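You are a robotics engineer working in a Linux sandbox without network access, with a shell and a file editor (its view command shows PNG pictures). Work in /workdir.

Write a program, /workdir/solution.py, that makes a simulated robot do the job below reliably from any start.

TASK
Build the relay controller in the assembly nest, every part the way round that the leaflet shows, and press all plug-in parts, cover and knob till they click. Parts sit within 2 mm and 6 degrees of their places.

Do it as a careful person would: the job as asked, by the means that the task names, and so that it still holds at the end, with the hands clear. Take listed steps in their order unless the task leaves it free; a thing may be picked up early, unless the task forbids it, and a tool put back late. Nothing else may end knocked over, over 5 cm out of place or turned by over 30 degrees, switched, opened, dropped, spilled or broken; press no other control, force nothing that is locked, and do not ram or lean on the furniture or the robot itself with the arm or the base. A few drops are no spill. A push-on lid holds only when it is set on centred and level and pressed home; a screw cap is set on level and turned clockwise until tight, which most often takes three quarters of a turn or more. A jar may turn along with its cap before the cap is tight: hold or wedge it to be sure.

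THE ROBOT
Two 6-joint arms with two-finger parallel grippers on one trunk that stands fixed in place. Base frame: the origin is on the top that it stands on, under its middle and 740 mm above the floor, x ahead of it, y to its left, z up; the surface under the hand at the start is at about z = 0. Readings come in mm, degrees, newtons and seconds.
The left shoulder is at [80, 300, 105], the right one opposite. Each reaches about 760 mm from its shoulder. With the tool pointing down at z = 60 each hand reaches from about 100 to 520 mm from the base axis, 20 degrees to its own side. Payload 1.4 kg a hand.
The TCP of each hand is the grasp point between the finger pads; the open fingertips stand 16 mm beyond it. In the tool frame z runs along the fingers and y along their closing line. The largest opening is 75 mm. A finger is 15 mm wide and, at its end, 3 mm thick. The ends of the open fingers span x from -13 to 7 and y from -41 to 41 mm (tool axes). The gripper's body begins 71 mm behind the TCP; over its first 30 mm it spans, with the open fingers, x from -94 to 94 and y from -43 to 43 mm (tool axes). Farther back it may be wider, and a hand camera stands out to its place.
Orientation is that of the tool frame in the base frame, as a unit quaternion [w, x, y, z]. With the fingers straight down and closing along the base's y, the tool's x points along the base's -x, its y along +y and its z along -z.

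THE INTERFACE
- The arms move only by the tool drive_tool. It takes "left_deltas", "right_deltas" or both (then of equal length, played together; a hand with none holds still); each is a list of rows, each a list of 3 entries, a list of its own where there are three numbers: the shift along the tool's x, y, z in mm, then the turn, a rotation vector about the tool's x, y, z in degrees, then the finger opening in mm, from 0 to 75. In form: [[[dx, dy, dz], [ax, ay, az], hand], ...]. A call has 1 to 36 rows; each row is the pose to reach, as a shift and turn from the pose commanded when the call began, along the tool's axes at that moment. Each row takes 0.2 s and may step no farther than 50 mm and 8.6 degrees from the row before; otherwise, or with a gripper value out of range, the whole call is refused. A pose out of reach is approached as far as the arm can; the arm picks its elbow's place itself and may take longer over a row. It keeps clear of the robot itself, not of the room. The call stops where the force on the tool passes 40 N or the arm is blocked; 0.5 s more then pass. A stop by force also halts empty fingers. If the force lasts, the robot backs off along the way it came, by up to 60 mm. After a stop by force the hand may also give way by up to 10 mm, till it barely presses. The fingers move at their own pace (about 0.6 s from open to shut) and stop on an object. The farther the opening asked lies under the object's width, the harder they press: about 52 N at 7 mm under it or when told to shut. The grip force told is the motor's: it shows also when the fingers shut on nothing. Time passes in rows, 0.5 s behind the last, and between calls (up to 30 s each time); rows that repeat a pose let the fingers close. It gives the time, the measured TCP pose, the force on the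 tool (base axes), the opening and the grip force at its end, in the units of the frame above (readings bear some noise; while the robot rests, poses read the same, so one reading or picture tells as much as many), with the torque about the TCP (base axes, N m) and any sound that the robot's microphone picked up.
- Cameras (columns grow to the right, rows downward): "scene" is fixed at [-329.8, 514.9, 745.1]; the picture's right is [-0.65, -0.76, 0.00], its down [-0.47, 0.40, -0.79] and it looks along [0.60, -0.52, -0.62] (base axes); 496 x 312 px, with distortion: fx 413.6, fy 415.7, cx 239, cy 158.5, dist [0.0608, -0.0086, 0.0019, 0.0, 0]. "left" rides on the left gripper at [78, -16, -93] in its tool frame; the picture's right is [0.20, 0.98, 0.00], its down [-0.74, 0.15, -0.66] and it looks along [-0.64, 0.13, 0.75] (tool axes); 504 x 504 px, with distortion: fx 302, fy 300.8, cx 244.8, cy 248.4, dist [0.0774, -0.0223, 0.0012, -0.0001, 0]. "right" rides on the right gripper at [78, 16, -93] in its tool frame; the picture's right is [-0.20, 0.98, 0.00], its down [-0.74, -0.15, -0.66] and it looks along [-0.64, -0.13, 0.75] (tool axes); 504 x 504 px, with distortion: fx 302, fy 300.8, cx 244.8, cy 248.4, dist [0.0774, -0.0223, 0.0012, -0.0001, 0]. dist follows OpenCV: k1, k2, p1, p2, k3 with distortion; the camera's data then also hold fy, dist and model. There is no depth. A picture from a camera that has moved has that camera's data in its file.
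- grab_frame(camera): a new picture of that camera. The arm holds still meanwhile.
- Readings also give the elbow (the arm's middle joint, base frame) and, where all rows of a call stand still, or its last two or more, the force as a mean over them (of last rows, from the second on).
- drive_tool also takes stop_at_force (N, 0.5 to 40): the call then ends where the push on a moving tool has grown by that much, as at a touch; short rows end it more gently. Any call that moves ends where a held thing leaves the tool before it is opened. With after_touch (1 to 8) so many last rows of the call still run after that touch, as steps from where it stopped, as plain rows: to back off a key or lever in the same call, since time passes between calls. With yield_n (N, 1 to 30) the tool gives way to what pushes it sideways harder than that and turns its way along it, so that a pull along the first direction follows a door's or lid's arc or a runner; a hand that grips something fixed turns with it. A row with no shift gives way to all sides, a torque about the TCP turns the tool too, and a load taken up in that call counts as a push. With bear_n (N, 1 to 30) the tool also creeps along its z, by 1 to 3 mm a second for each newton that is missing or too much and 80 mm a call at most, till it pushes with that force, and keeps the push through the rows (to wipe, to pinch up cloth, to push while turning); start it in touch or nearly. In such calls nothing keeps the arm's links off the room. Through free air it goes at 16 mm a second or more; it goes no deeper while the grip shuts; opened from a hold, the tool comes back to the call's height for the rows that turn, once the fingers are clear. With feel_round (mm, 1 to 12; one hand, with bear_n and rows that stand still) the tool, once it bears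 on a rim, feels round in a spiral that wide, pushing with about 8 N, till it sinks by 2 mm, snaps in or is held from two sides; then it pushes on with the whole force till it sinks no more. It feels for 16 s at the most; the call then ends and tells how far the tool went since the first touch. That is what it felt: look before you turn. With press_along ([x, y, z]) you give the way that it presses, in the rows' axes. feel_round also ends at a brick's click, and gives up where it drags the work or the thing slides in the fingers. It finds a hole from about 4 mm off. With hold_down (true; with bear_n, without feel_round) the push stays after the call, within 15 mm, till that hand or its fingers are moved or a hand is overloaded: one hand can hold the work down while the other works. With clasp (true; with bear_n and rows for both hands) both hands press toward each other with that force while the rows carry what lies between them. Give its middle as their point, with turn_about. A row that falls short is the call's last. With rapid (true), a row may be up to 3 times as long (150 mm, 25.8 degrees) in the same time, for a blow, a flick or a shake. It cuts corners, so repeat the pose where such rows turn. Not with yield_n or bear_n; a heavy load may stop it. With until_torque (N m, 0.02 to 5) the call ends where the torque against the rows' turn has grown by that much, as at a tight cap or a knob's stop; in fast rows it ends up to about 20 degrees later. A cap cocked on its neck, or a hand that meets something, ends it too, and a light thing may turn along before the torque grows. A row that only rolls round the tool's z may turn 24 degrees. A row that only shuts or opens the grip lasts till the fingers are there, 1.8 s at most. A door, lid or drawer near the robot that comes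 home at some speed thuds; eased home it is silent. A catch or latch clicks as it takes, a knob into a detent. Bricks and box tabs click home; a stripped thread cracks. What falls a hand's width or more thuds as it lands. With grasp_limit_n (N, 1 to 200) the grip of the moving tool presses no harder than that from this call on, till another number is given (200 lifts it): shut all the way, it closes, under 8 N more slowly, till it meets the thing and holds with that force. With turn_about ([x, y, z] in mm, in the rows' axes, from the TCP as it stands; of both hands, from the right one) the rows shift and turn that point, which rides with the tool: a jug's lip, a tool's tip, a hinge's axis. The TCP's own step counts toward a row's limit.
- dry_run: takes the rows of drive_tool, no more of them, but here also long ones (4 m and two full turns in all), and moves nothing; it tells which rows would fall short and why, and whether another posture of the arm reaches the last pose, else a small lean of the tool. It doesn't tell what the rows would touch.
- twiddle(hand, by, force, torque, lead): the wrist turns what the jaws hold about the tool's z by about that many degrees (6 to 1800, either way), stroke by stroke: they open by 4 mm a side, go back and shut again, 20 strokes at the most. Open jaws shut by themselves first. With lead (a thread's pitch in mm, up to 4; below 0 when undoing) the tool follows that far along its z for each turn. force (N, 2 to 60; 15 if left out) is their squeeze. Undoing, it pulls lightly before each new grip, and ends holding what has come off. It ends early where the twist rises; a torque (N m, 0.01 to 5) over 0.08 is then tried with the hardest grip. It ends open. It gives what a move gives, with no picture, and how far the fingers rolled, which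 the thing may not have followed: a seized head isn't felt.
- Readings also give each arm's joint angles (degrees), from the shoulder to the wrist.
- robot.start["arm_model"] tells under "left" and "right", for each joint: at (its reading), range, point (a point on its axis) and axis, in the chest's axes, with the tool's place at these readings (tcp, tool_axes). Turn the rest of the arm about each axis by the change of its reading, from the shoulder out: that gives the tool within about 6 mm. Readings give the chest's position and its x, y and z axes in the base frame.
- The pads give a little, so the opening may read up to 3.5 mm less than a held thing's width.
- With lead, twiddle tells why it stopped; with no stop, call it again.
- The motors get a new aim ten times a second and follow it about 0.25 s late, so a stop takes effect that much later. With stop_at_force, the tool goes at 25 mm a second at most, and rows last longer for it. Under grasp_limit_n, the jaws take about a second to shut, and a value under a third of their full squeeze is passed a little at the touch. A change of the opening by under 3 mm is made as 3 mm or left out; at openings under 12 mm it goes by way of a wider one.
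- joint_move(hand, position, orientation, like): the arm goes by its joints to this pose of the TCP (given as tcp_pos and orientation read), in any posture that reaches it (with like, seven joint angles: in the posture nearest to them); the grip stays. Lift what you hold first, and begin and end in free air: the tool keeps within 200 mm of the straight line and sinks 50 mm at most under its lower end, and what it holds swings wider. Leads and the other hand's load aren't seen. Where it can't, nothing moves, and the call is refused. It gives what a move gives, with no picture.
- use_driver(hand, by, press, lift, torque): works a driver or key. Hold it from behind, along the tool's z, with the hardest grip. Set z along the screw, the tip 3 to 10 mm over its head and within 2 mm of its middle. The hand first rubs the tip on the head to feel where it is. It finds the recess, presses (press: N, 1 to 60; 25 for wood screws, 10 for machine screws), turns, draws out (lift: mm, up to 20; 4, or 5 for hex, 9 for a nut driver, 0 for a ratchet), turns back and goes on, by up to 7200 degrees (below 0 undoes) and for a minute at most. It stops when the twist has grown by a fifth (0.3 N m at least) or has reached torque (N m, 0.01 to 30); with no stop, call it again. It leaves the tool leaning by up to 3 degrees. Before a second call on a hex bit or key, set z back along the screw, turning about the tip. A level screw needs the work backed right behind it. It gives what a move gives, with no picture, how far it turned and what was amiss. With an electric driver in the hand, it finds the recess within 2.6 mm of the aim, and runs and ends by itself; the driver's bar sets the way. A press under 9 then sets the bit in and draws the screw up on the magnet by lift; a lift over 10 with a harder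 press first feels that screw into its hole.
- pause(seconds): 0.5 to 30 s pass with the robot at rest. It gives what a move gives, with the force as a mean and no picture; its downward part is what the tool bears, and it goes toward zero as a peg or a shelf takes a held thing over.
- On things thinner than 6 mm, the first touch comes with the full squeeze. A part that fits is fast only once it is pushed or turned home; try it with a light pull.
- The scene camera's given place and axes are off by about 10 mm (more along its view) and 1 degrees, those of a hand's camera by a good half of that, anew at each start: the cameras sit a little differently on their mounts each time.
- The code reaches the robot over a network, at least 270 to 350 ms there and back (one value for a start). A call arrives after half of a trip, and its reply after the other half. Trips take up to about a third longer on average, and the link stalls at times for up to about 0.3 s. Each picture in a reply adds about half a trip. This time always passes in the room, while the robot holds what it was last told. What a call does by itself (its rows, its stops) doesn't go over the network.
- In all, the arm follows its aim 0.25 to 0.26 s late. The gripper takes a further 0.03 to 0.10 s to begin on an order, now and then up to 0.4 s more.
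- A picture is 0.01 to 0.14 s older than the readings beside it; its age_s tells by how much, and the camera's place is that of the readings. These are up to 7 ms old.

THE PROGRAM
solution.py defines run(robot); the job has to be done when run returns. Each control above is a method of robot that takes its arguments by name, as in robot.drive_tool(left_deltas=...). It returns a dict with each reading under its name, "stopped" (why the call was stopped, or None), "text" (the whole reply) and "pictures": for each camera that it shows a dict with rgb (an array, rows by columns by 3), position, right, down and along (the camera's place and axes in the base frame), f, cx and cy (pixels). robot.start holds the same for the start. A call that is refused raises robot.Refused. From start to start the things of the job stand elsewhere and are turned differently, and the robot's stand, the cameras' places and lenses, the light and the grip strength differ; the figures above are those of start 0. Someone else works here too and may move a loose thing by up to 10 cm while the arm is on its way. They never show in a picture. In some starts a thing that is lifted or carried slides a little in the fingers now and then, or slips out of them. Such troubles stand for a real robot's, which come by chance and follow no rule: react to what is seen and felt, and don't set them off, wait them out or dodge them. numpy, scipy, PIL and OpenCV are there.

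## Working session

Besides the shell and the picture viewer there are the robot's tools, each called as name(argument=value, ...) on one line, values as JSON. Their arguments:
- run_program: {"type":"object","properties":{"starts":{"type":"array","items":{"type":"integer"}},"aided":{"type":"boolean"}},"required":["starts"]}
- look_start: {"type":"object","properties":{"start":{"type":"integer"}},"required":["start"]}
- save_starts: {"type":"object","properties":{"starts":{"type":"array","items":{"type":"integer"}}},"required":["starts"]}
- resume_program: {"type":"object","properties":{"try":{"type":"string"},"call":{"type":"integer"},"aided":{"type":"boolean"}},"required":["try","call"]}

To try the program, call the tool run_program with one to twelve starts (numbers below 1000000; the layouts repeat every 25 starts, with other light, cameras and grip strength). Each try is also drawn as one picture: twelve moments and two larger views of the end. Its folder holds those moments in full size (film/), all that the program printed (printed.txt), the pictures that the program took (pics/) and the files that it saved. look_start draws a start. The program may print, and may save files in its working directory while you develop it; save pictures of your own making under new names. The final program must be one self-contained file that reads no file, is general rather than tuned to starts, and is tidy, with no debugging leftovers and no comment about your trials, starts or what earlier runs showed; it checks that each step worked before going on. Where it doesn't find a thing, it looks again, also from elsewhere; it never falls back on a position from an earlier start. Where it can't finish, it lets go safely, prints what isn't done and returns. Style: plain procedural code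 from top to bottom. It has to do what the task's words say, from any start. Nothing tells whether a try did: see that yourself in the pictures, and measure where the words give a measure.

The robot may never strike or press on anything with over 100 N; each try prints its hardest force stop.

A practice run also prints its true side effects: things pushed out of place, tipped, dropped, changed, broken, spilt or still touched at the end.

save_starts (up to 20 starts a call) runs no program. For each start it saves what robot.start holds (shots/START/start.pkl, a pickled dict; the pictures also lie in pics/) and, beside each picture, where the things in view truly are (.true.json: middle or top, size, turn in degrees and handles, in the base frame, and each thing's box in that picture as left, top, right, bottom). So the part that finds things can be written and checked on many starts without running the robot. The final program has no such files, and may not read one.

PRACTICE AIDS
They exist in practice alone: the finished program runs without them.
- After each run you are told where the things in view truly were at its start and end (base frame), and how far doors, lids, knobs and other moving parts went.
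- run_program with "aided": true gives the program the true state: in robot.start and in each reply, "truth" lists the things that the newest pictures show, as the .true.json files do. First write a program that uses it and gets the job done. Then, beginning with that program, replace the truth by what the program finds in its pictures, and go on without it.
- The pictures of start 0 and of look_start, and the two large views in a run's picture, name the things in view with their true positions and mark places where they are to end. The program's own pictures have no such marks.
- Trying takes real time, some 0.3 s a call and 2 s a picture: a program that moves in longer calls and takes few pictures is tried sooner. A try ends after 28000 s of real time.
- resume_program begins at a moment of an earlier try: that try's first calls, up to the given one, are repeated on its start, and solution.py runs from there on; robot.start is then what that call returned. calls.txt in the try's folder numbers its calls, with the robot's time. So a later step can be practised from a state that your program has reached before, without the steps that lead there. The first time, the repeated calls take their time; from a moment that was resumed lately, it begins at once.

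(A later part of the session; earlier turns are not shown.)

```bash
cd /workdir; cat src/85_handling.py src/80_planning.py
```

```text
# ---------------------------------------------------------------- handling

FINGERTIPS = np.array([(0, 0, 16.0)])


def follow_hands():
    for hand, thing in NOW["held"].items():
        thing["pose"] = tool_pose(hand) @ thing["grip"]


def sight(thing, picture, spread=(2.5, 2.5, 1.5, 1, 1, 2)):
    """A thing's pose as one picture shows it; the known pose if something stands in the way of the view."""
    follow_hands()
    T, quality, sightings = fit(views_of(thing["name"], [picture]), SHAPES[thing["kind"]], thing["pose"], spread, (7, 4, 2.5, 1.4, 0.8))
    say("   sight q %.2f" % quality, [s["sought"] for s in sightings])
    if sum(s["sought"] for s in sightings) < 15:
        return thing["pose"]
    if quality < 0.35:
        raise Trouble(f"the {thing['name']} isn't where it was")
    return T


def sight_held(hand, pictures=()):
    """Learns how a thing sits between the fingers, even if it has slid: from some pictures, or from a new one of that hand.

    Tells whether the thing was seen there.
    """
    pictures = pictures or [snap(hand)]
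    thing, pads = held_by(hand), tool_pose(hand) @ shift(z=10)
    follow_hands()
    shape, views, fits, stereo = SHAPES[thing["kind"]], views_of(thing["name"], pictures), [], len(pictures) > 1
    firm = (2, 2, 2, 1, 1.5, 1) if stereo else (2, 0.6, 2, 0.7, 0.5, 0.7)
    line = unit(middle_of(thing) - views[0][1][:3, 3])
    starts = [thing["pose"], thing["pose"], tool_pose(hand) @ thing["first grip"]]
    starts += [shift(*depth * line) @ thing["pose"] for depth in (-4, 4, -8, 8) if stereo]
    starts += [pads @ twist(NOW["chance"].normal(size=6) * (4, 0, 4, 0, 0.15, 0)) @ inverse(pads) @ starts[k % 3] for k in range(9)]
    for attempt, start in enumerate(starts):
        T, quality, sightings = fit(views, shape, start, (3, firm[1], 3, 2, 5, 2) if attempt else firm,
                                    (7, 4, 2.5, 1.4, 0.8), pads, (0.25, 2.5, 0.3))
        doubt = bool(attempt) + (apart(T, thing["pose"])[1] / (10 if stereo else 4)) ** 2
        colours = gain(views, shape, T)[0] if thing["kind"] in TOPPLERS else 0
        fits.append((colours + edge_merit(sightings) - min(shape["radius"], 30) * doubt, T, quality, sightings))
        if attempt and least_share(fits[0][3]) > 0.66:
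            break
    _, T, quality, sightings = max(fits, key=lambda result: result[0])
    say("   held q %.2f" % quality, [round(float(s["found"] / s["sought"]), 2) for s in sightings], np.round(untwist(inverse(pads) @ T @ inverse(thing["pose"]) @ pads) * [1, 1, 1, 57, 57, 57], 1), len(fits))
    if quality > 0.3:
        thing.update(pose=T, grip=inverse(tool_pose(hand)) @ T)
    return quality > 0.3


def check_held(hand, pictures=()):
    if not sight_held(hand, pictures):
        raise Trouble(f"the {NOW['held'][hand]['name']} doesn't sit between the fingers as it should")


def sunk(thing, T):
    """Where a thing would first touch something if it sank straight down from T."""
    table = surroundings([thing])
    while leeway([(SHAPES[thing["kind"]]["bulk"], T)], table) > 0.5:
        T = raised(T, -1)
    return T


def held_by(hand):
    """The thing that a hand holds. If it has slipped out, it is thought to lie below the hand."""
    thing = NOW["held"][hand]
    if NOW["gap"][hand] < 0.5 * thing["width"]:
        T = tool_pose(hand) @ thing["grip"]
        del NOW["held"][hand]
        record(thing["name"], sunk(thing, T if T[2, 2] > 0.9 else shift(*T[:3, 3]) @ RESTS[thing["kind"]][0]))
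        raise Trouble(f"the {thing['name']} slipped out of the fingers")
    return thing


def reach(hand, T, opening=None):
    """Goes through free air to a tool pose."""
    q = joints_for(hand, T, 0)
    if q is None:
        raise Trouble(f"the {hand} arm can't reach that far")
    if stride(q, NOW["joints"][hand]) > 40:
        travel(hand, q, opening)
    else:
        glide(hand, T, opening=opening)


def close_on(thing, way):
    """Brings the open fingers round a thing, by sight, and closes them; gives its pose in the tool frame."""
    hand, T = way["hand"], thing["pose"]
    for _ in range(3):
        reach(hand, T @ way["tool"] @ shift(z=-HOVER), way["opening"])
        T = sight(thing, snap(hand), (4, 4, 4, 0.7, 0.7, 0.7) if "grip" in thing else (2.5, 2.5, 1, 0.7, 0.7, 1.5))
        off = untwist(inverse(tool_pose(hand) @ shift(z=HOVER)) @ T @ way["tool"])
        say("   hover", np.round(off * [1, 1, 1, 57, 57, 57], 1))
        if np.linalg.norm(off[:2]) < 7:
            break
    tool = T @ way["tool"]
    settle(hand, tool @ shift(z=-19), FINGERTIPS, 1.8, tool[:3, 2])
    for short in (0, 3.5):
        glide(hand, tool @ shift(z=-short), 7)
        if 2 < apart(tool @ shift(z=-short), tool_pose(hand))[0] < 6:
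            glide(hand, tool @ shift(z=-short))
        off = untwist(inverse(tool) @ tool_pose(hand))
        if off[2] < -6 or abs(off[0]) > 4.5:
            break
        set_jaws(hand, 0, grasp_limit_n=45)
        say("   closed", np.round(off * [1, 1, 1, 57, 57, 57], 1), NOW["gap"][hand], way["width"])
        if -4 < NOW["gap"][hand] - way["width"] < 1:
            return shift(-off[0], 0, -off[2]) @ inverse(way["tool"])
        if "grip" not in thing:
            break
        set_jaws(hand, way["opening"])
    draw_back(hand, way["opening"], HOVER)
    raise Trouble(f"the fingers missed the {thing['name']}")


def draw_back(hand, opening, distance):
    set_jaws(hand, opening)
    glide(hand, tool_pose(hand) @ shift(z=-distance))


def take(thing, way):
    """Picks a thing up."""
    hand = way["hand"]
    grip = close_on(thing, way)
    NOW["held"][hand] = record(thing["name"], thing["pose"])
    NOW["held"][hand].update({"grip": grip, "first grip": grip, "width": way["width"]})
    glide(hand, raised(tool_pose(hand), 25))
    check_held(hand)


def pass_on(giver, place, taking):
    """Passes the held thing to the other hand."""
    thing = held_by(giver)
    reach(giver, place @ inverse(thing["grip"]))
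    check_held(giver)
    grip = close_on(thing, taking)
    opening = thing["width"] + 12
    thing.update({"grip": grip, "first grip": grip, "width": taking["width"]})
    NOW["held"] = {taking["hand"]: thing}
    draw_back(giver, opening, HOVER)
    check_held(taking["hand"])


def let_go(hand, T):
    """Opens the fingers and draws them back; the thing is thought to stay at T."""
    thing = NOW["held"].pop(hand)
    placed = record(thing["name"], T)
    draw_back(hand, thing["width"] + 7, 20)
    return placed


def lay_down(hand, T):
    reach(hand, raised(T, 25) @ inverse(held_by(hand)["grip"]))
    sight_held(hand)
    glide(hand, raised(T, -1) @ inverse(held_by(hand)["grip"]), 6)
    let_go(hand, T)


def drag(thing, hand, T, step):
    """Presses on a thing with the shut fingertips and pulls it along."""
    reach(hand, raised(T, 20), 0)
    seen = sight(thing, snap(hand))
    T = shift(*(seen - thing["pose"])[:3] @ np.append(SHAPES[thing["kind"]]["middle"], 1)) @ T
    settle(hand, raised(T, 9), FINGERTIPS, 2)
    glide(hand, T, 4)
    rows = line_rows(hand, shift(*step) @ tool_pose(hand), 5)
    rows = [(rows[0], force) for force in (2, 4, 6, 8)] + [(q, 8) for q in rows] + [(rows[-1], force) for force in (8, 5, 2, 0)]
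    send({hand: [q + force * bend(hand, q, FINGERTIPS[0]) for q, force in rows]})
    record(thing["name"], shift(*0.7 * step) @ thing["pose"])
    glide(hand, tool_pose(hand) @ shift(z=-20) @ shift(*inverse(T)[:3, 2] * 15))
# ---------------------------------------------------------------- planning grasps
# A grasp is a dict: the tool's pose in the thing's frame, the width between the jaws, and a cost.

def pinches(aims, closing, width, angles, cost=0):
    """Grasps that put the pads on some points, close along x (0) or y (1) and lean by some angles from the top."""
    return [dict(tool=shift(*aim) @ yawed(90 - 90 * closing) @ pitched(angle) @ yawed(flip) @ DOWN @ shift(z=-11), width=width,
                 cost=cost + 0.3 * np.hypot(*aim[:2]) + 4 * any(aim[:2])) for aim in aims for angle in angles for flip in (0, 180)]


def end_pinches(spots, height, angles, cost):
    """Grasps from a thing's top to its foot at some spots, from the -y side at an angle of zero."""
    return [dict(grasp, tool=shift(*spot, height / 2) @ hinge(0, np.pi / 2) @ grasp["tool"])
            for spot in spots for grasp in pinches([(0, 0, 0)], 1, height, angles, cost)]


def toppler_grasps(kind):
    """Grasps of the top, with which the part can be built in, then of the middle and of the foot, then from top to foot."""
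    half, top = SHAPES[kind]["half"], SHAPES[kind]["corners"][-1, 2]
    grasps = pinches([(x, 0, top - 3.5) for x in (0, -2.5, 2.5)], 1, 2 * half[1], range(-36, 37, 9))
    grasps += pinches([(0, 0, top - 1.5)], 1, 2 * half[1], range(-36, 37, 9), 10)
    grasps += pinches([(0, 0, top - 3.5)], 0, 2 * half[0], range(-36, 37, 9), 25)
    grasps += [grasp for closing in (1, 0) for z, cost in [(top - 11, 0), (0.4 * top - 3.8, 3)]
               for grasp in pinches([(0, 0, z)], closing, 2 * half[closing], range(0, 360, 15), cost + 25 * (1 - closing))]
    return grasps + end_pinches([(0, 10 if kind == "fuse" else 6.5)], top, range(0, 360, 15), 80)


LEANS, ROUND = range(-60, 61, 10), range(0, 360, 10)
GRASPS = {kind: toppler_grasps(kind) for kind in TOPPLERS}
GRASPS.update(
    base=pinches([(x, 0, 7.5) for x in (0, -35, 35, -70, 70, -93, 93)], 1, 56, LEANS),
    board=pinches([(14.4, 0, 18)], 1, 27.4, LEANS) + pinches([(-88, 0, 11)], 1, 32, LEANS) + pinches([(88, 0, 11)], 1, 25, LEANS),
    cover=pinches([(x, 0, z) for x, z in ((0, 25), (-35, 25), (35, 25), (-64, 29), (64, 29), (-94, 8), (94, 8))], 1, 56, LEANS)
    + pinches([(x, 0, 7) for x in (-35, 35)], 1, 56, range(150, 211, 10))
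    + [grasp for y, angles in ((-20, range(-30, 31, 10)), (20, range(150, 211, 10))) for grasp in end_pinches([(-25, y), (0, y), (25, y)], 38.3, angles, 30)],
    display=pinches([(0, 0, 9.5)], 1, 44, ROUND) + pinches([(0, 0, 9.5), (0, -14, 9.5), (0, 14, 11)], 0, 40, ROUND, 10),
    knob=[dict(grasp, tool=yawed(yaw) @ grasp["tool"]) for yaw in range(0, 180, 20) for grasp in pinches([(0, 0, 10)], 1, 19.5, ROUND)])
HOVER = 32
KEEP_FREE = make_bulk([box(130, 50, (0, 50))], 500)


def lean_of(T):
    """Degrees by which the tool leans from straight down."""
    return np.degrees(np.arccos(np.clip(-T[2, 2], -1, 1)))


def strain(hand, T, gap, table, ways, lenient=False):
    """How awkward it is for the tool to be at T and at some poses on its way there; None where it can't be."""
    if lean_of(T) > 66:
        return None
    postures = [joints_for(hand, P, 3 - 1.5 * lenient) for P in [T] + ways]
    if any(q is None for q in postures):
        return None
    room = min(leeway(gripper_bulks(hand, P, gap), table, 4) for P in [T] + ways)
    links, gripper = link_bulks(true_chain(hand, postures[0])), gripper_bulks(hand, T, gap)
    if (room < 0.9 - lenient or leeway(links[2:], table) < 5 or leeway(gripper, table_of(links[:2])) < 8
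            or leeway(gripper + links, table_of([(PILLARS[OTHER[hand]], np.eye(4))])) < 15):
        return None
    return 0.6 * lean_of(T) + 2 * max(0, 15 - min(map(spare, postures))) + 3 * (4 - room)


def ways_to_take(thing, T, hands=tuple(SIDE)):
    """The ways in which a thing at T can be taken, the best first: grasps with their hand and opening."""
    table, own = surroundings([thing]), table_of([(SHAPES[thing["kind"]]["bulk"], np.eye(4))])
    ways = []
    for grasp, hand in itertools.product(GRASPS[thing["kind"]], hands):
        tool = T @ grasp["tool"]
        if lean_of(tool) > 66 or joints_for(hand, tool @ shift(z=-2), 2) is None:
            continue
        for back, extra in [(0, 13), (2, 13), (0, 7), (2, 7), (3.5, 10)]:
            local = grasp["tool"] @ shift(z=-back)
            if leeway(gripper_bulks(hand, T @ local, grasp["width"] + extra)[:4], table, 2) > 0.9:
                cost = strain(hand, T @ local, grasp["width"] + extra, table, [T @ local @ shift(z=-HOVER), raised(T @ local, 25)])
                if cost is not None and leeway(gripper_bulks(hand, local, grasp["width"] + 2), own) > 0.2:
                    ways.append(dict(grasp, tool=local, hand=hand, opening=grasp["width"] + extra,
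                                     cost=grasp["cost"] + cost + 2 * back + 13 - extra + NOW["chance"].uniform(0, NOW["doubt"])))
                break
    return sorted(ways, key=lambda way: way["cost"])


def way_held(hand):
    thing = NOW["held"][hand]
    return dict(hand=hand, tool=inverse(thing["grip"]), width=thing["width"], cost=0, held=True)


def placing_strain(thing, way, T, height):
    """The strain of lowering a thing that is held in some way to T, from some height, and of letting go of it there."""
    tool = T @ way["tool"]
    return strain(way["hand"], tool, way["width"] + 6, surroundings([thing]), [raised(tool, height), tool @ shift(z=-20)], "held" in way)


def seating_strain(thing, way, seat, height):
    """The strain of building a thing in, or None if it can't be built in as it is held."""
    tool, pads, lenient = seat @ way["tool"], moved(way["tool"], np.array([0, 0, 11])), "held" in way
    stretched = distance_from_shoulder(seat[:3, 3], [way["hand"]]) > 480 + NOW["doubt"]
    if stretched or lean_of(tool) > 38 + 8 * lenient or np.hypot(*pads[:2]) > 37 + 8 * lenient:
        return None
    table, gripper = surroundings([thing]), gripper_bulks(way["hand"], tool, way["width"] - 3)
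    room, body_room = leeway(gripper[:4], table, 6), leeway(gripper[4:], table, 20)
    cost = placing_strain(thing, way, seat, height) if room > 1.8 - 0.8 * lenient and body_room > 8 - 5 * lenient else None
    sight = np.linspace(raised(seat, 8)[:, 3], (tool @ camera_seat(way["hand"]))[:, 3], 40)[3:]
    hidden = (table @ sight.T).max(1).min() < 2.5
    return cost if cost is None else cost + 8 * (6 - room) + 2 * (20 - body_room) + 15 * hidden


MEETING_PLACES = [(290, 0, 190), (240, 0, 220), (300, 70, 170), (300, -70, 170), (340, 0, 240)]


def meeting(thing, giving, taking):
    """Where a thing can pass from one hand to the other, or None."""
    giver, taker = giving["hand"], taking["hand"]
    for back in (0, 12, HOVER):
        if leeway(gripper_bulks(taker, taking["tool"] @ shift(z=-back), taking["width"] + 10),
                  table_of(gripper_bulks(giver, giving["tool"], giving["width"])), 6) < (2.5 if "held" in giving else 4):
            return None
    options = []
    for place, stance in itertools.product(MEETING_PLACES, STANCES):
        T = pose(stance[:3, :3] @ taking["tool"][:3, :3].T, place)
        if lean_of(T @ giving["tool"]) < 105:
            postures = [unchain(giver, T @ giving["tool"]), unchain(taker, T @ taking["tool"])]
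            if all(q is not None and spare(q) > 6 for q in postures):
                options.append((-min(25, *map(spare, postures)) + 0.01 * stride(postures[0], PARKINGS[0]), len(options), T))
    table = surroundings([thing], 20)
    for _, _, T in sorted(options)[:25]:
        postures = [(way["hand"], joints_for(way["hand"], T @ way["tool"] @ shift(z=-back), 4))
                    for way in (giving, taking) for back in (0, HOVER + 5)]
        if all(q is not None and arm_leeways(hand, q, table).min() > 20 for hand, q in postures):
            links = [link_bulks(true_chain(hand, q)) for hand, q in postures[::2]]
            if min(leeway(links[k], table_of(arm_bulks(*postures[2 - 2 * k]))) for k in (0, 1)) > 25:
                return T
    return None


def plan_carry(thing, ways, seat, height):
    """One of some ways to hold a thing that gets it into its seat, and where and how to pass it on if that is needed."""
    direct = [(way["cost"] + 2 * cost, k, cost) for k, way in enumerate(ways)
              for cost in [seating_strain(thing, way, seat, height)] if cost is not None]
    _, best, least = min(direct, default=(0, None, np.inf))
    if is_upset(thing) and not (direct and NOW["held"]) and least > 35:
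        from_top = [grasp for grasp in GRASPS[thing["kind"]] if lean_of(grasp["tool"]) < 38][:72]
        takers = [dict(grasp, hand=hand, opening=grasp["width"] + 10) for grasp in from_top for hand in SIDE]
        takers = [dict(way, cost=way["cost"] + cost + NOW["chance"].uniform(0, NOW["doubt"] / 2))
                  for way in takers for cost in [seating_strain(thing, way, seat, height)] if cost is not None and cost < least - 25]
        pairs = [(giving, taking) for giving in ways for taking in takers if giving["hand"] != taking["hand"] and giving["cost"] < 75]
        for giving, taking in sorted(pairs, key=lambda pair: pair[0]["cost"] + 2 * pair[1]["cost"])[:400]:
            place = meeting(thing, giving, taking)
            if place is not None:
                return giving, place, taking
    return (ways[best], None, None) if direct else None


def free_places(thing, rest):
    """Poses in which a thing could rest on the mat, clear of the nest and of everything else; the handiest first."""
    shape, nest = SHAPES[thing["kind"]], NOW["things"]["nest"]["pose"]
    table = np.vstack([surroundings([thing], -100), table_of([(KEEP_FREE, nest)])])
    places = []
    for x, y, yaw in NOW["chance"].uniform((170, -450, 0), (560, 450, 360), (2500 if thing["kind"] in LARGE else 700, 3)):
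        T = shift(x, y) @ yawed(yaw) @ shift(*-moved(rest, shape["middle"])[:2]) @ rest
        room = leeway([(shape["bulk"], T)], table, 50)
        if room > 14 and (np.abs(moved(inverse(nest) @ T, shape["middle"])[:2] + (0, 55)) < (450, 185)).all():
            places.append((abs(x - 330) + 0.6 * abs(y) - 5 * room, len(places), T))
    return [T for _, _, T in sorted(places)]


def plan_move(thing, ways, seat, height):
    """One of some ways to hold a thing and a free place to lay it: one from which it can go to its seat, if possible."""
    moves, rests = [], RESTS[thing["kind"]][:6 if thing["kind"] in TOPPLERS else 1]
    for T in free_places(thing, min(rests, key=lambda rest: lean_of(rest @ ways[0]["tool"]) - 30 * abs(rest[2, 0]))):
        if len(moves) < 30 and sum(apart(T, tried)[0] < 70 for _, tried in moves) < 3:
            move = next(((way, raised(T, drop)) for drop in (0, 2.5, 5) for way in ways
                         if placing_strain(thing, way, raised(T, drop), 25) is not None), None)
            if move and plan_carry(thing, ways_to_take(thing, T), seat, height):
                return move
            moves += [move] if move else []
    return min(moves, key=lambda move: abs(move[1][1, 3]), default=None)


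def plan_release(thing, way):
    """The way that a thing is held in, and a free place to set it down on an edge, as near upright as it can be if it can stand."""
    turns = [pitched(lean) @ DOWN @ inverse(way["tool"]) for lean in (0, -34, 34, -42, 42)] + [pose(thing["pose"][:3, :3])]
    for turn in sorted(turns, key=lambda turn: -turn[2, 2] * (thing["kind"] not in TOPPLERS)):
        lowest = np.vstack([moved(turn @ way["tool"], np.array([0, 0, 18])), (turn @ SHAPES[thing["kind"]]["bulk"]["skin"])[:3].T])[:, 2].min()
        for T in free_places(thing, raised(turn, 1.5 - lowest)):
            if placing_strain(thing, way, T, 25) is not None:
                return way, T
    return None


def top_of(thing):
    """The spot on a thing to press on."""
    shape, T = SHAPES[thing["kind"]], thing["pose"]
    spot = {"board": (14.4, 0, 26.3), "display": (0, 11, 20.3)}.get(thing["kind"]) if T[2, 2] > 0.9 else None
    return moved(T, np.array(spot)) if spot else np.append(middle_of(thing)[:2], moved(T, shape["dots"][:, :3])[:, 2].max())


def plan_touch(thing, spot, step, leans, sink=0):
    """The best hand and tool pose that put the shut fingertips on a spot of a thing and can then sink and go some step, or None."""
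    table, own = surroundings([thing]), table_of([(SHAPES[thing["kind"]]["bulk"], thing["pose"])])
    options = []
    for hand, lean, bearing, roll in itertools.product(SIDE, leans, (0, -20, 20, -50, 50, -90, 90, 180), range(0, 360, 30)):
        heading = np.degrees(np.arctan2(spot[1] - 300 * SIDE[hand], spot[0] - 60))
        T = shift(*spot) @ yawed(heading + bearing) @ pitched(-lean) @ yawed(roll) @ DOWN @ shift(z=-16)
        q = unchain(hand, T)
        if q is not None and spare(q) > -3:
            options.append((0.5 * lean + 2 * max(0, 15 - spare(q)) + NOW["chance"].uniform(0, 1 + NOW["doubt"]), hand, T))
    for _, hand, T in sorted(options, key=lambda option: option[0]):
        tools = [raised(T, 3 - sink), raised(T, 20), shift(*step) @ raised(T, 3 - sink)]
        postures = [joints_for(hand, tool, 1) for tool in tools]
        gripper = gripper_bulks(hand, raised(T, 7), 0)
        tips, rest = leeway(gripper[0:4:2], own), leeway(gripper[1:4:2] + gripper[4:], own)
        if 0 < tips < rest - 1.5 and all(q is not None and arm_leeways(hand, q, table, 5, 0).min() > 3 for q in postures):
            return hand, T
    return None


def plan_drag(thing):
    """A hand, a pose of its shut fingertips at a thing, and a step that drags the thing toward the open mat; or None.

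    The fingers hook behind the thing. If they don't reach that far, they press on its top near the rear edge and go only
    a short way, as they creep forward there and would tip it.
    """
    shape, T, table = SHAPES[thing["kind"]], thing["pose"], surroundings([thing], -100)
    room, steps = leeways([(shape["bulk"], T)], table, 6), []
    for angle, length in itertools.product(np.radians(range(0, 360, 20)), (35, 70)):
        step = length * np.array([np.cos(angle), np.sin(angle), 0])
        if all((leeways([(shape["bulk"], shift(*step * part) @ T)], table, 6) > room - 1).all() for part in (0.25, 0.5, 0.75, 1)):
            far, back = distance_from_shoulder(middle_of(thing) + step), moved(inverse(NOW["things"]["nest"]["pose"]), middle_of(thing) + step)[1]
            cost = max(far - 350, 250 - far, 0) + 0.7 * max(back - 100, 0) - leeway([(shape["bulk"], shift(*step) @ T)], table, 70)
            steps.append((cost + NOW["chance"].uniform(0, NOW["doubt"]), step))
    spots = [top_of(thing) + along * T[:3, 0] for along in ((0, -40, 40) if thing["kind"] == "cover" else (0,))]
    spot, own = min(spots, key=distance_from_shoulder), table_of([(shape["bulk"], T)])
    for share, beyond, sink in ((1, 6, 8), (1, -5, 0), (0, 0, 0)):
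        for _, step in sorted(steps, key=lambda option: option[0])[:8]:
            rear = next(k for k in range(300) if (own @ np.append(spot - k * unit(step) - (0, 0, 4), 1)).max(1).min() > 0)
            trail = share * rear + beyond
            step = step if sink else unit(step) * min(np.linalg.norm(step), trail + rear / 2 + 10)
            touch = plan_touch(thing, spot - trail * unit(step), step, (0, 15, 30, 42, 50, 56, 62, 68, 75), sink)
            if touch:
                say("   hook", beyond, rear)
                return *touch, step
    return None
```

```bash
cd /workdir; cat src/70_finding.py src/50_calibration.py
```

```text
# ---------------------------------------------------------------- finding things
# A thing is a dict: its name, kind and pose, the pose in which it would rest at the origin, whether it lies
# flat on the mat, its grip (its pose in the tool frame) while it is held, and whether it is built in.

PARTS = ["base", "board", "yellow relay", "teal relay", "second yellow relay", "fuse", "display", "cover", "knob",
         "orange plug", "green plug"]
LARGE = ("nest", "tray", "board", "cover", "base")
SURVEY = np.radians([[0, -22, 110, 80, 90, 0], [-15, -25, 120, 75, 120, -110], [-35, -35, 110, 80, 75, 60],
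                     [-10, -20, 95, 80, 80, 75], [-10, -10, 80, 80, 55, 110], [-5, -30, 115, 80, 45, 90]])


def kind_of(name):
    return name.replace("second ", "")


def middle_of(thing):
    return moved(thing["pose"], SHAPES[thing["kind"]]["middle"])


def is_upset(thing):
    """Whether a thing lies on its side or on its top."""
    return thing["kind"] in TOPPLERS or thing["pose"][2, 2] < 0.6


def record(name, T, sightings=(), flat=False):
    """Notes a thing at a new place, with what some views told of it."""
    kind = kind_of(name)
    rest = max(RESTS[kind], key=lambda rest: rest[2, :3] @ T[2, :3])
    thing = NOW["things"][name] = dict(name=name, kind=kind, pose=T, rest=rest, flat=flat, built=False)
    NOW["sightings"] += [dict(s, thing=thing) for s in sightings if s["found"] > 0.55 * s["sought"] and s["found"] > 15]
    return thing


def views_of(names, pictures):
    """Views in which all but the named thing or things make up the scene."""
    scene = [(SHAPES[t["kind"]], t["pose"]) for t in NOW["things"].values() if t["name"] not in np.atleast_1d(names)]
    views = []
    for picture in pictures:
        hands = [(finger_shape(gap), tool_pose(hand, q)) for hand, (q, gap) in picture["hands"].items()]
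        hands += [(PALM, tool_pose(OTHER[picture["hand"]]))] * bool(NOW["held"])
        views.append((picture, camera_pose(picture), scene + hands))
    return views


def showing(pictures, point, margin=10):
    """Those pictures in which a point may show."""
    kept = []
    for picture in pictures:
        seen = moved(inverse(camera_pose(picture)), point)
        column, row = project(picture, seen).astype(int)
        if seen[2] > 30 and margin <= min(column, row) and max(column, row) < 504 - margin and not picture["robot"][row, column]:
            kept.append(picture)
    return kept


def hide_others(name, pictures):
    """Hides the known things, so that they aren't taken for the named one."""
    known = [(MARK if t["kind"] == "nest" and name not in LARGE else SHAPES[t["kind"]]["bulk"], t["pose"])
             for t in NOW["things"].values() if t["name"] != name and t["kind"] != "tray"]
    low = [(SHAPES[kind]["bulk"], NOW["things"][kind]["pose"]) for kind in ("nest", "tray") if kind in NOW["things"] and kind != name]
    for picture in pictures:
        picture["hidden"] = picture["robot"] | outline_mask(picture, known, 1)
        picture["ground"] = np.maximum(picture["odds"][..., 0], outline_mask(picture, low, 1) * np.uint8(200))


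def variants(kind, T):
    """The poses in which a shape would have about the same outline as at T."""
    centre = pose(None, SHAPES[kind]["middle"])
    turns = {"tray": [np.eye(4)], "knob": FACES, "display": [yawed(angle) for angle in (0, 90, 180, 270)]}.get(kind, [np.eye(4), yawed(180)])
    if kind in TOPPLERS:
        turns = [hinge(0, np.radians(angle)) @ turn for angle in range(0, 360, 180 if kind == "fuse" else 90)
                 for turn in turns[:1 if kind == "fuse" else 2]]
    return [T @ centre @ turn @ inverse(centre) for turn in turns]


def gain(views, shape, T):
    """Square mm of the pictures that a shape at T explains better than what lies behind it, and all that it covers."""
    total, area, step = 0.0, 1e-6, shape["radius"] / 22
    grid = np.mgrid[-25:26, -25:26].reshape(2, -1).T
    grid = grid[np.linalg.norm(grid, axis=1) < 25] * step
    for picture, camera, others in views:
        back = inverse(camera)
        centre = moved(back @ T, shape["middle"])
        points = centre + grid @ Rotation.align_vectors([centre], [(0, 0, 1)])[0].as_matrix().T[:2]
        pixels = project(picture, points)
        column, row = pixels.round().astype(int).clip(0, 503).T
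        shown = (pixels > 0).all(1) & (pixels < 503).all(1) & (points[:, 2] > 20) & ~picture["robot"][row, column]
        if shown.any():
            sights, odds = points[shown] / points[shown, 2:], picture["odds"][row[shown], column[shown]] / 255
            depth, paint, _, _ = cast([(shape, back @ T)], sights)
            behind, backdrop, _, _ = cast(overlapping(picture, [(s, back @ P) for s, P in others], pixels[shown]), sights)
            front = np.flatnonzero(depth < behind)
            total += (odds[front, paint[front]] - odds[front, backdrop[front]]).sum() * step ** 2
            area += len(front) * step ** 2
    return total, area


def edge_merit(sightings):
    """How well a fitted pose explains the edges of some views, on the scale of gain()."""
    return sum((s["found"] - 0.5 * s["sought"]) * s["seen"][2, 3] / 60 for s in sightings)


def identify(name, pictures, seeds, spread=(4, 4, 3, 10, 10, 10)):
    """Fits every variant of some rough poses: (score, pose, quality, sightings) for each, the best first."""
    kind, views = kind_of(name), views_of(name, pictures)
    shape, results = SHAPES[kind], []
    for k, seed in enumerate(seeds):
        if any(mm < 4 and degrees < 15 for T in seeds[:k] for mm, degrees in (apart(T, V) for V in variants(kind, seed))):
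            continue
        for start in variants(kind, seed):
            T, quality, sightings = fit(views, shape, start, spread, (5, 3, 1.8, 1.2, 0.8))
            results.append((gain(views, shape, T)[0] + edge_merit(sightings), T, quality, sightings))
    return sorted(results, key=lambda result: -result[0])


def search(name, pictures, near=None):
    """The most likely pose of a thing in some pictures, or None."""
    hide_others(name, pictures)
    kind, rated = kind_of(name), [(0.5, None)]
    shape = SHAPES[kind]
    slack = (4, 4) if kind in LARGE else (8, 16)
    likely = hunt(pictures, kind, near, slack, 3000 if near is None else 1500, 24)[:10]
    for paint in UPSET_TELLTALES.get(kind, []) if near or NOW["doubt"] else []:
        likely += hunt(pictures, kind, near, slack, 2000, 24, paint)[:4]
    for T, score in likely:
        middle = moved(T, shape["middle"])
        in_reach = name not in PARTS or distance_from_shoulder(middle) < 820 and middle[0] > -50
        if score > 0.15 and in_reach and all(np.linalg.norm(middle[:2] - miss[:2]) > 30 for missed, miss in NOW["misses"] if missed == name):
            better, area = gain(views_of(name, showing(pictures, middle)), shape, T)
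            rated += [(score + better / area + 0.1, T)] * int(better > 0.05 * area)
    return max(rated, key=lambda r: r[0])[1]


def find_large(name, pictures):
    """Finds a large thing in single pictures, while the arms' errors are still unknown."""
    hide_others(name, pictures)
    found = []
    for picture in pictures:
        seeds = [T for T, score in hunt([picture], name, slack=(15, 3), tries=1500, keep=15)[:2] if score > 0.25]
        for seed in seeds:
            best = identify(name, [picture], [seed], (10, 10, 15, 3, 3, 4))[0]
            if best[2] > 0.75:
                found.append(best)
                break
    alike = [[r for r in found if apart(r[1], T)[0] < 70 and apart(r[1], T)[1] < 15] for _, T, _, _ in found]
    best = max(alike, key=lambda group: sum(r[3][0]["found"] for r in group), default=None)
    if best:
        record(name, best[0][1], [r[3][0] for r in best], flat=True)


def find_leaflet(pictures):
    """The leaflet stands somewhere behind the nest, and faces it."""
    hide_others("leaflet", pictures)
    T = NOW["things"]["nest"]["pose"] @ shift(y=300)
    for reach in (140, 25):
        steps = np.linspace(-reach, reach, 15)
        poses = np.array([T @ shift(x, y) @ yawed(turn) for x in steps for y in steps for turn in steps[1::3] / 20])
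        scores = likeness(pictures, SHAPES["leaflet"], poses)
        T = poses[scores.argmax()]
    fitted, quality, _ = fit(views_of("leaflet", pictures), SHAPES["leaflet"], T, (10, 10, 1, 0.3, 0.3, 2), (9, 6, 4, 2.5, 1.4, 0.8), play=(2, 0, 0.5))
    record("leaflet", fitted if quality > 0.6 else T)


def survey():
    """Looks all round from safe postures, learns the arms' errors and notes everything that shows; tells if the nest does."""
    for hand in SIDE:
        calibrate_seat(develop(NOW["robot"].start["pictures"][hand], hand))
        restate(hand)
    for turn in (0, 8, -8):
        pictures = []
        for k, q in enumerate(SURVEY + np.radians([turn, 0, 0, 0, turn, 0])):
            send({hand: in_between(hand, [NOW["command"][hand], q]) for hand in SIDE}, 0 if k else 35)
            pictures += [snap(hand) for hand in SIDE]
        for picture in pictures[:2]:
            calibrate_seat(picture)
        study(pictures)
        if "nest" in NOW["things"]:
            find_leaflet(pictures)
            gather(["bin"] + PARTS + ["second bin"], pictures)
            mark("survey")
            return True
    return False


def study(pictures):
    """Finds the large things, and from them the arms' errors."""
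    for picture in pictures:
        cover_robot(picture)
    for name in LARGE:
        find_large(name, pictures)
    calibrate(8)
    for picture in pictures:
        cover_robot(picture)
    for name in [name for name in LARGE if name in NOW["things"]]:
        old = NOW["things"][name]
        _, T, _, _ = identify(name, pictures, [old["pose"]])[0]
        NOW["sightings"] = [s for s in NOW["sightings"] if s["thing"] is not old]
        record(name, T, [s for view in views_of(name, pictures) for s in fit([view], SHAPES[name], T, (3, 3, 3, 1, 1, 1))[2]
                         if s["found"] > 0.7 * s["sought"]], flat=True)
    calibrate(5)


def gather(names, pictures):
    """Notes those of the named things that are still missing where they most likely show."""
    for name in sorted(names, key=lambda name: name in ("display", "knob")):
        T = None if name in NOW["things"] else search(name, pictures)
        if T is not None:
            record(name, T)


def refresh(picture, skip=None):
    """Learns from the nest in a new picture, and follows the loose things that have been moved."""
    nest = NOW["things"]["nest"]
    for sighting in fit(views_of("nest", [picture]), SHAPES["nest"], nest["pose"], (4, 4, 4, 1, 1, 1))[2]:
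        if sighting["found"] > max(60, 0.7 * sighting["sought"]):
            NOW["sightings"].append(dict(sighting, thing=nest))
    for name, thing in list(NOW["things"].items()):
        loose = name in PARTS and name != skip and not thing["built"] and "grip" not in thing
        if loose and showing([picture], middle_of(thing), 30):
            shape = SHAPES[thing["kind"]]
            better, area = gain(views_of(name, [picture]), shape, thing["pose"])
            T = search(name, [picture], (middle_of(thing), 120)) if better < 0.1 * area and area > 100 else None
            if T is not None and np.linalg.norm(moved(T, shape["middle"]) - middle_of(thing)) > 8:
                record(name, T)


def same_pose(kind, A, B):
    if kind == "knob":
        return np.linalg.norm(A[:3, 3] - B[:3, 3]) < 5
    return any(mm < 6 and degrees < 25 for mm, degrees in [apart(A, B), apart(A, B @ yawed(180))][:2 if kind == "fuse" else 1])


def levelled(thing, eye):
    """The pose at rest on the mat that looks most like a thing's pose from some place."""
    rest, middle, seen = thing["rest"], SHAPES[thing["kind"]]["middle"], middle_of(thing)
    place = eye + (seen - eye) * (moved(rest, middle)[2] - eye[2]) / (seen[2] - eye[2])
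    turn = thing["pose"] @ inverse(rest)
    return hinge(2, np.arctan2(turn[1, 0] - turn[0, 1], turn[0, 0] + turn[1, 1]), place) @ pose(rest[:3, :3]) @ shift(*-middle)


def note_resting(name, pictures, T, quality, sightings):
    """Notes a thing that was fitted to some pictures; as lying flat if it touches nothing else and looks as good that way."""
    shape, thing = SHAPES[kind_of(name)], record(name, T)
    start = levelled(thing, camera_pose(pictures[-1])[:3, 3])
    flat = fit(views_of(name, pictures), shape, start, (4, 4, 3, 0.5, 0.5, 4), (5, 3, 1.8, 1.2, 0.8))
    free = leeway([(shape["bulk"], P) for P in (T, start, flat[0])], surroundings([thing], -50)) > 2
    say("   flat", free, "%.2f" % flat[1], flat[0][:3, 3].round(1), flat[0][2, :3].round(2))
    if free and flat[1] > quality - 0.1:
        record(name, flat[0], flat[2], abs(moved(flat[0], shape["middle"])[2] - moved(start, shape["middle"])[2]) < 5)
    else:
        record(name, T, sightings)
    calibrate()


def examine(name):
    """Looks at a thing closely, from several sides, till its pose is beyond doubt; tells whether it was found."""
    kind, pictures, sides, blanks = kind_of(name), [], [], 0
    shape = SHAPES[kind]
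    for _ in range(6):
        thing = NOW["things"][name]
        middle, top = middle_of(thing), thing["pose"][:3, 2] * is_upset(thing)

        def dislike(toward):
            likest = max([toward @ side for side in sides], default=0)
            return 400 * abs(toward[2] - (0.75 if sides else 0.9)) + 900 * max(0, likest - 0.65) - 200 * (toward @ top) * bool(sides)

        picture = look_at(middle, max(2.2 * shape["radius"], 150 if pictures else 190 + 50 * blanks), dislike)
        if picture is None:
            return False
        sides.append(unit(camera_pose(picture)[:3, 3] - middle))
        refresh(picture, name)
        for group in [pictures + [picture], [picture]][:1 + bool(pictures)]:
            seed = search(name, group, (middle, 125))
            seeds = [thing["pose"]] + [seed] * (seed is not None)
            results = identify(name, group, seeds + [seeds[-1] @ shift(x) for x in (-36, -24, -12, 12, 24, 36) if name in LARGE])
            if any(s["view"] == len(group) - 1 and s["found"] > 0.42 * s["sought"] for s in results[0][3]):
                break
        else:
            say("  ", name, "blank %.2f" % results[0][2])
            blanks += 1
            if blanks > 1 + len(pictures):
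                return False
            continue
        pictures = group
        score, T, quality, sightings = results[0]
        lead = score - max([r[0] for r in results if not same_pose(kind, r[1], T)], default=-1e3)
        say("  ", name, len(pictures), picture["hand"], "q %.2f lead %.0f" % (quality, lead), T[:3, 3].round(1), T[2, :3].round(2))
        if quality > 0.5 and lead > 30 and len(pictures) > 1:
            note_resting(name, pictures, T, quality, sightings)
            return True
        record(name, T)
    return False


def look_around(name):
    """Searches the mat, spot by spot, for a thing that is missing."""
    nest = NOW["things"]["nest"]["pose"]
    spots = moved(nest, np.array([(x, y, 0.0) for y in (0, -170, 150, 290) for x in (0, 220, -220, 440, -440)]))
    for spot in spots[(spots[:, 0] > 30) & (np.linalg.norm(spots, axis=1) < 900)]:
        picture = look_at(spot + NOW["chance"].normal(0, 25, 3) * (1, 1, 0), 280)
        gather(PARTS, [picture] if picture else [])
        if name in NOW["things"]:
            return


def locate(name):
    """The named thing, with its pose just seen."""
    for _ in range(4):
        if name not in NOW["things"]:
            look_around(name)
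        if name in NOW["things"]:
            if examine(name):
                return NOW["things"][name]
            NOW["misses"].append((name, middle_of(NOW["things"].pop(name))))
    NOW["misses"].clear()
    raise Trouble(f"the {name} can't be found")
# ---------------------------------------------------------------- calibration
# The readings are off by degrees, so the arms' errors are learnt from every sighting of a thing at rest.

def first_guess_stiffness():
    own = np.concatenate([variances([2, 2, 2, 0.3, 0.3, 0.3]), np.radians([1.2, 2, 2, 2.5, 2, 1.5]) ** 2, (0.4 * SAG + 1e-5) ** 2,
                          variances([6, 6, 6, 0.45, 0.45, 0.45])])
    shared = np.diag(np.concatenate([variances([0, 0, 10, 1.2, 1.2, 0]), np.zeros(18)]))
    return np.linalg.inv(np.diag(np.tile(own, 2)) + np.kron(np.ones((2, 2)), shared))


def resting_error(thing):
    """How far a thing's middle lies above its height at rest, and how it is tilted."""
    rest, T, middle = thing["rest"], thing["pose"], SHAPES[thing["kind"]]["middle"]
    up = T[:3, :3] @ rest[2, :3]
    return np.array([0, 0, moved(T, middle)[2] - moved(rest, middle)[2], -up[1], up[0], 0])


def calibrate(rounds=3):
    """Adjusts the arms' errors and the poses of the sighted things to all sightings so far."""
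    sightings = NOW["sightings"]
    things = list({id(s["thing"]): s["thing"] for s in sightings if s["thing"]}.values())
    column = {id(thing): 48 + 6 * k for k, thing in enumerate(things)}
    guess = np.tile(np.concatenate([np.zeros(12), SAG, np.zeros(6)]), 2)
    for left in range(rounds - 1, -1, -1):
        matrix, vector = np.zeros((48 + 6 * len(things),) * 2), np.zeros(48 + 6 * len(things))
        matrix[:48, :48] = first_guess_stiffness()
        vector[:48] = matrix[:48, :48] @ (guess - np.concatenate([NOW["learnt"][hand] for hand in SIDE]))
        for thing in things:
            at = column[id(thing)] + np.arange(6)
            firmness = 1 / variances([300, 300, 0.3, 0.15, 0.15, 300] if thing["flat"] else [300, 300, 8, 20, 20, 300])
            matrix[at, at] += firmness
            vector[at] -= firmness * resting_error(thing)
        for sighting in sightings:
            hand, thing, seen = sighting["hand"], sighting["thing"], sighting["seen"]
            frames = true_chain(hand, sighting["joints"])
            camera = frames[-1] @ camera_seat(hand)
            anchor = (thing["pose"] if thing else frames[-1]) @ inverse(sighting["local"])
            error = untwist(inverse(camera @ seen) @ anchor)
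            into, from_camera = adjoint(inverse(anchor)), adjoint(inverse(seen))
            slopes = np.zeros((6, 30))
            slopes[:, SEAT] = -from_camera
            noise = np.diag(variances([0.15] * 6))
            at = (0 if hand == "left" else 24) + np.arange(24)
            if thing:
                axes = joint_axes(hand, frames)
                slopes[:, STAND] = -into
                slopes[:, OFFSETS] = -into @ np.hstack([np.cross(frames[:6, :3, 3], axes), axes]).T
                slopes[:, GIVE] = slopes[:, OFFSETS] * gravity_torques(hand, sighting["joints"])
                slopes[:, 24:] = into @ adjoint(pose(None, moved(thing["pose"], SHAPES[thing["kind"]]["middle"])))
                at = np.concatenate([at, column[id(thing)] + np.arange(6)])
                sight = np.concatenate([seen[:3, :3].T @ seen[:3, 3], np.zeros(3)]) * 0.5 / SHAPES[thing["kind"]]["radius"] ** 1.1
                noise += from_camera @ np.diag(variances([0.5, 0.5, 0.5, 0.1, 0.1, 0.1])) @ from_camera.T + np.outer(sight, sight)
            soften = np.linalg.inv(np.eye(6) + sighting["matrix"] @ noise)
            firm, pull = soften @ sighting["matrix"], soften @ (sighting["vector"] - sighting["matrix"] @ error)
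            sighting["misfit"] = pull @ np.linalg.solve(firm + 1e-6 * np.eye(6), pull)
            weight = 1 / (1 + sighting["misfit"] / (25 * 3 ** left))
            slopes = slopes[:, :len(at)]
            matrix[np.ix_(at, at)] += weight * slopes.T @ firm @ slopes
            vector[at] += weight * slopes.T @ pull
        step = np.linalg.solve(matrix, vector)
        for k, hand in enumerate(SIDE):
            NOW["learnt"][hand] = NOW["learnt"][hand] + step[24 * k:24 * k + 24]
        for thing in things:
            middle = pose(None, moved(thing["pose"], SHAPES[thing["kind"]]["middle"]))
            riders = [t for t in NOW["things"].values() if t["built"] and thing["name"] == "nest"]
            for each in [thing] + riders:
                each["pose"] = middle @ twist(step[column[id(thing)]:][:6]) @ inverse(middle) @ each["pose"]


def calibrate_seat(picture):
    """Learns where the camera sits from the outline of the open fingers; tells whether they were found."""
    seat = camera_seat(picture["hand"])
    view = [(dict(picture, covered=np.zeros_like(picture["covered"])), np.eye(4), [])]
    best = (None, 0, [])
    for attempt in range(16):
        start = shift(*NOW["chance"].normal(0, 5 * (attempt > 0), 3)) @ inverse(seat)
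        result = fit(view, finger_shape(picture["hands"][picture["hand"]][1]), start, [10, 10, 10, 0.5, 0.5, 0.5], (12, 8, 5, 3, 1.5, 0.8), np.eye(4))
        best = max(best, result, key=lambda r: r[1])
        if best[1] > 0.78 and attempt > 1:
            break
    if best[1] > 0.6:
        NOW["sightings"].append(dict(best[2][0], thing=None))
        calibrate(5)
    return best[1]
```

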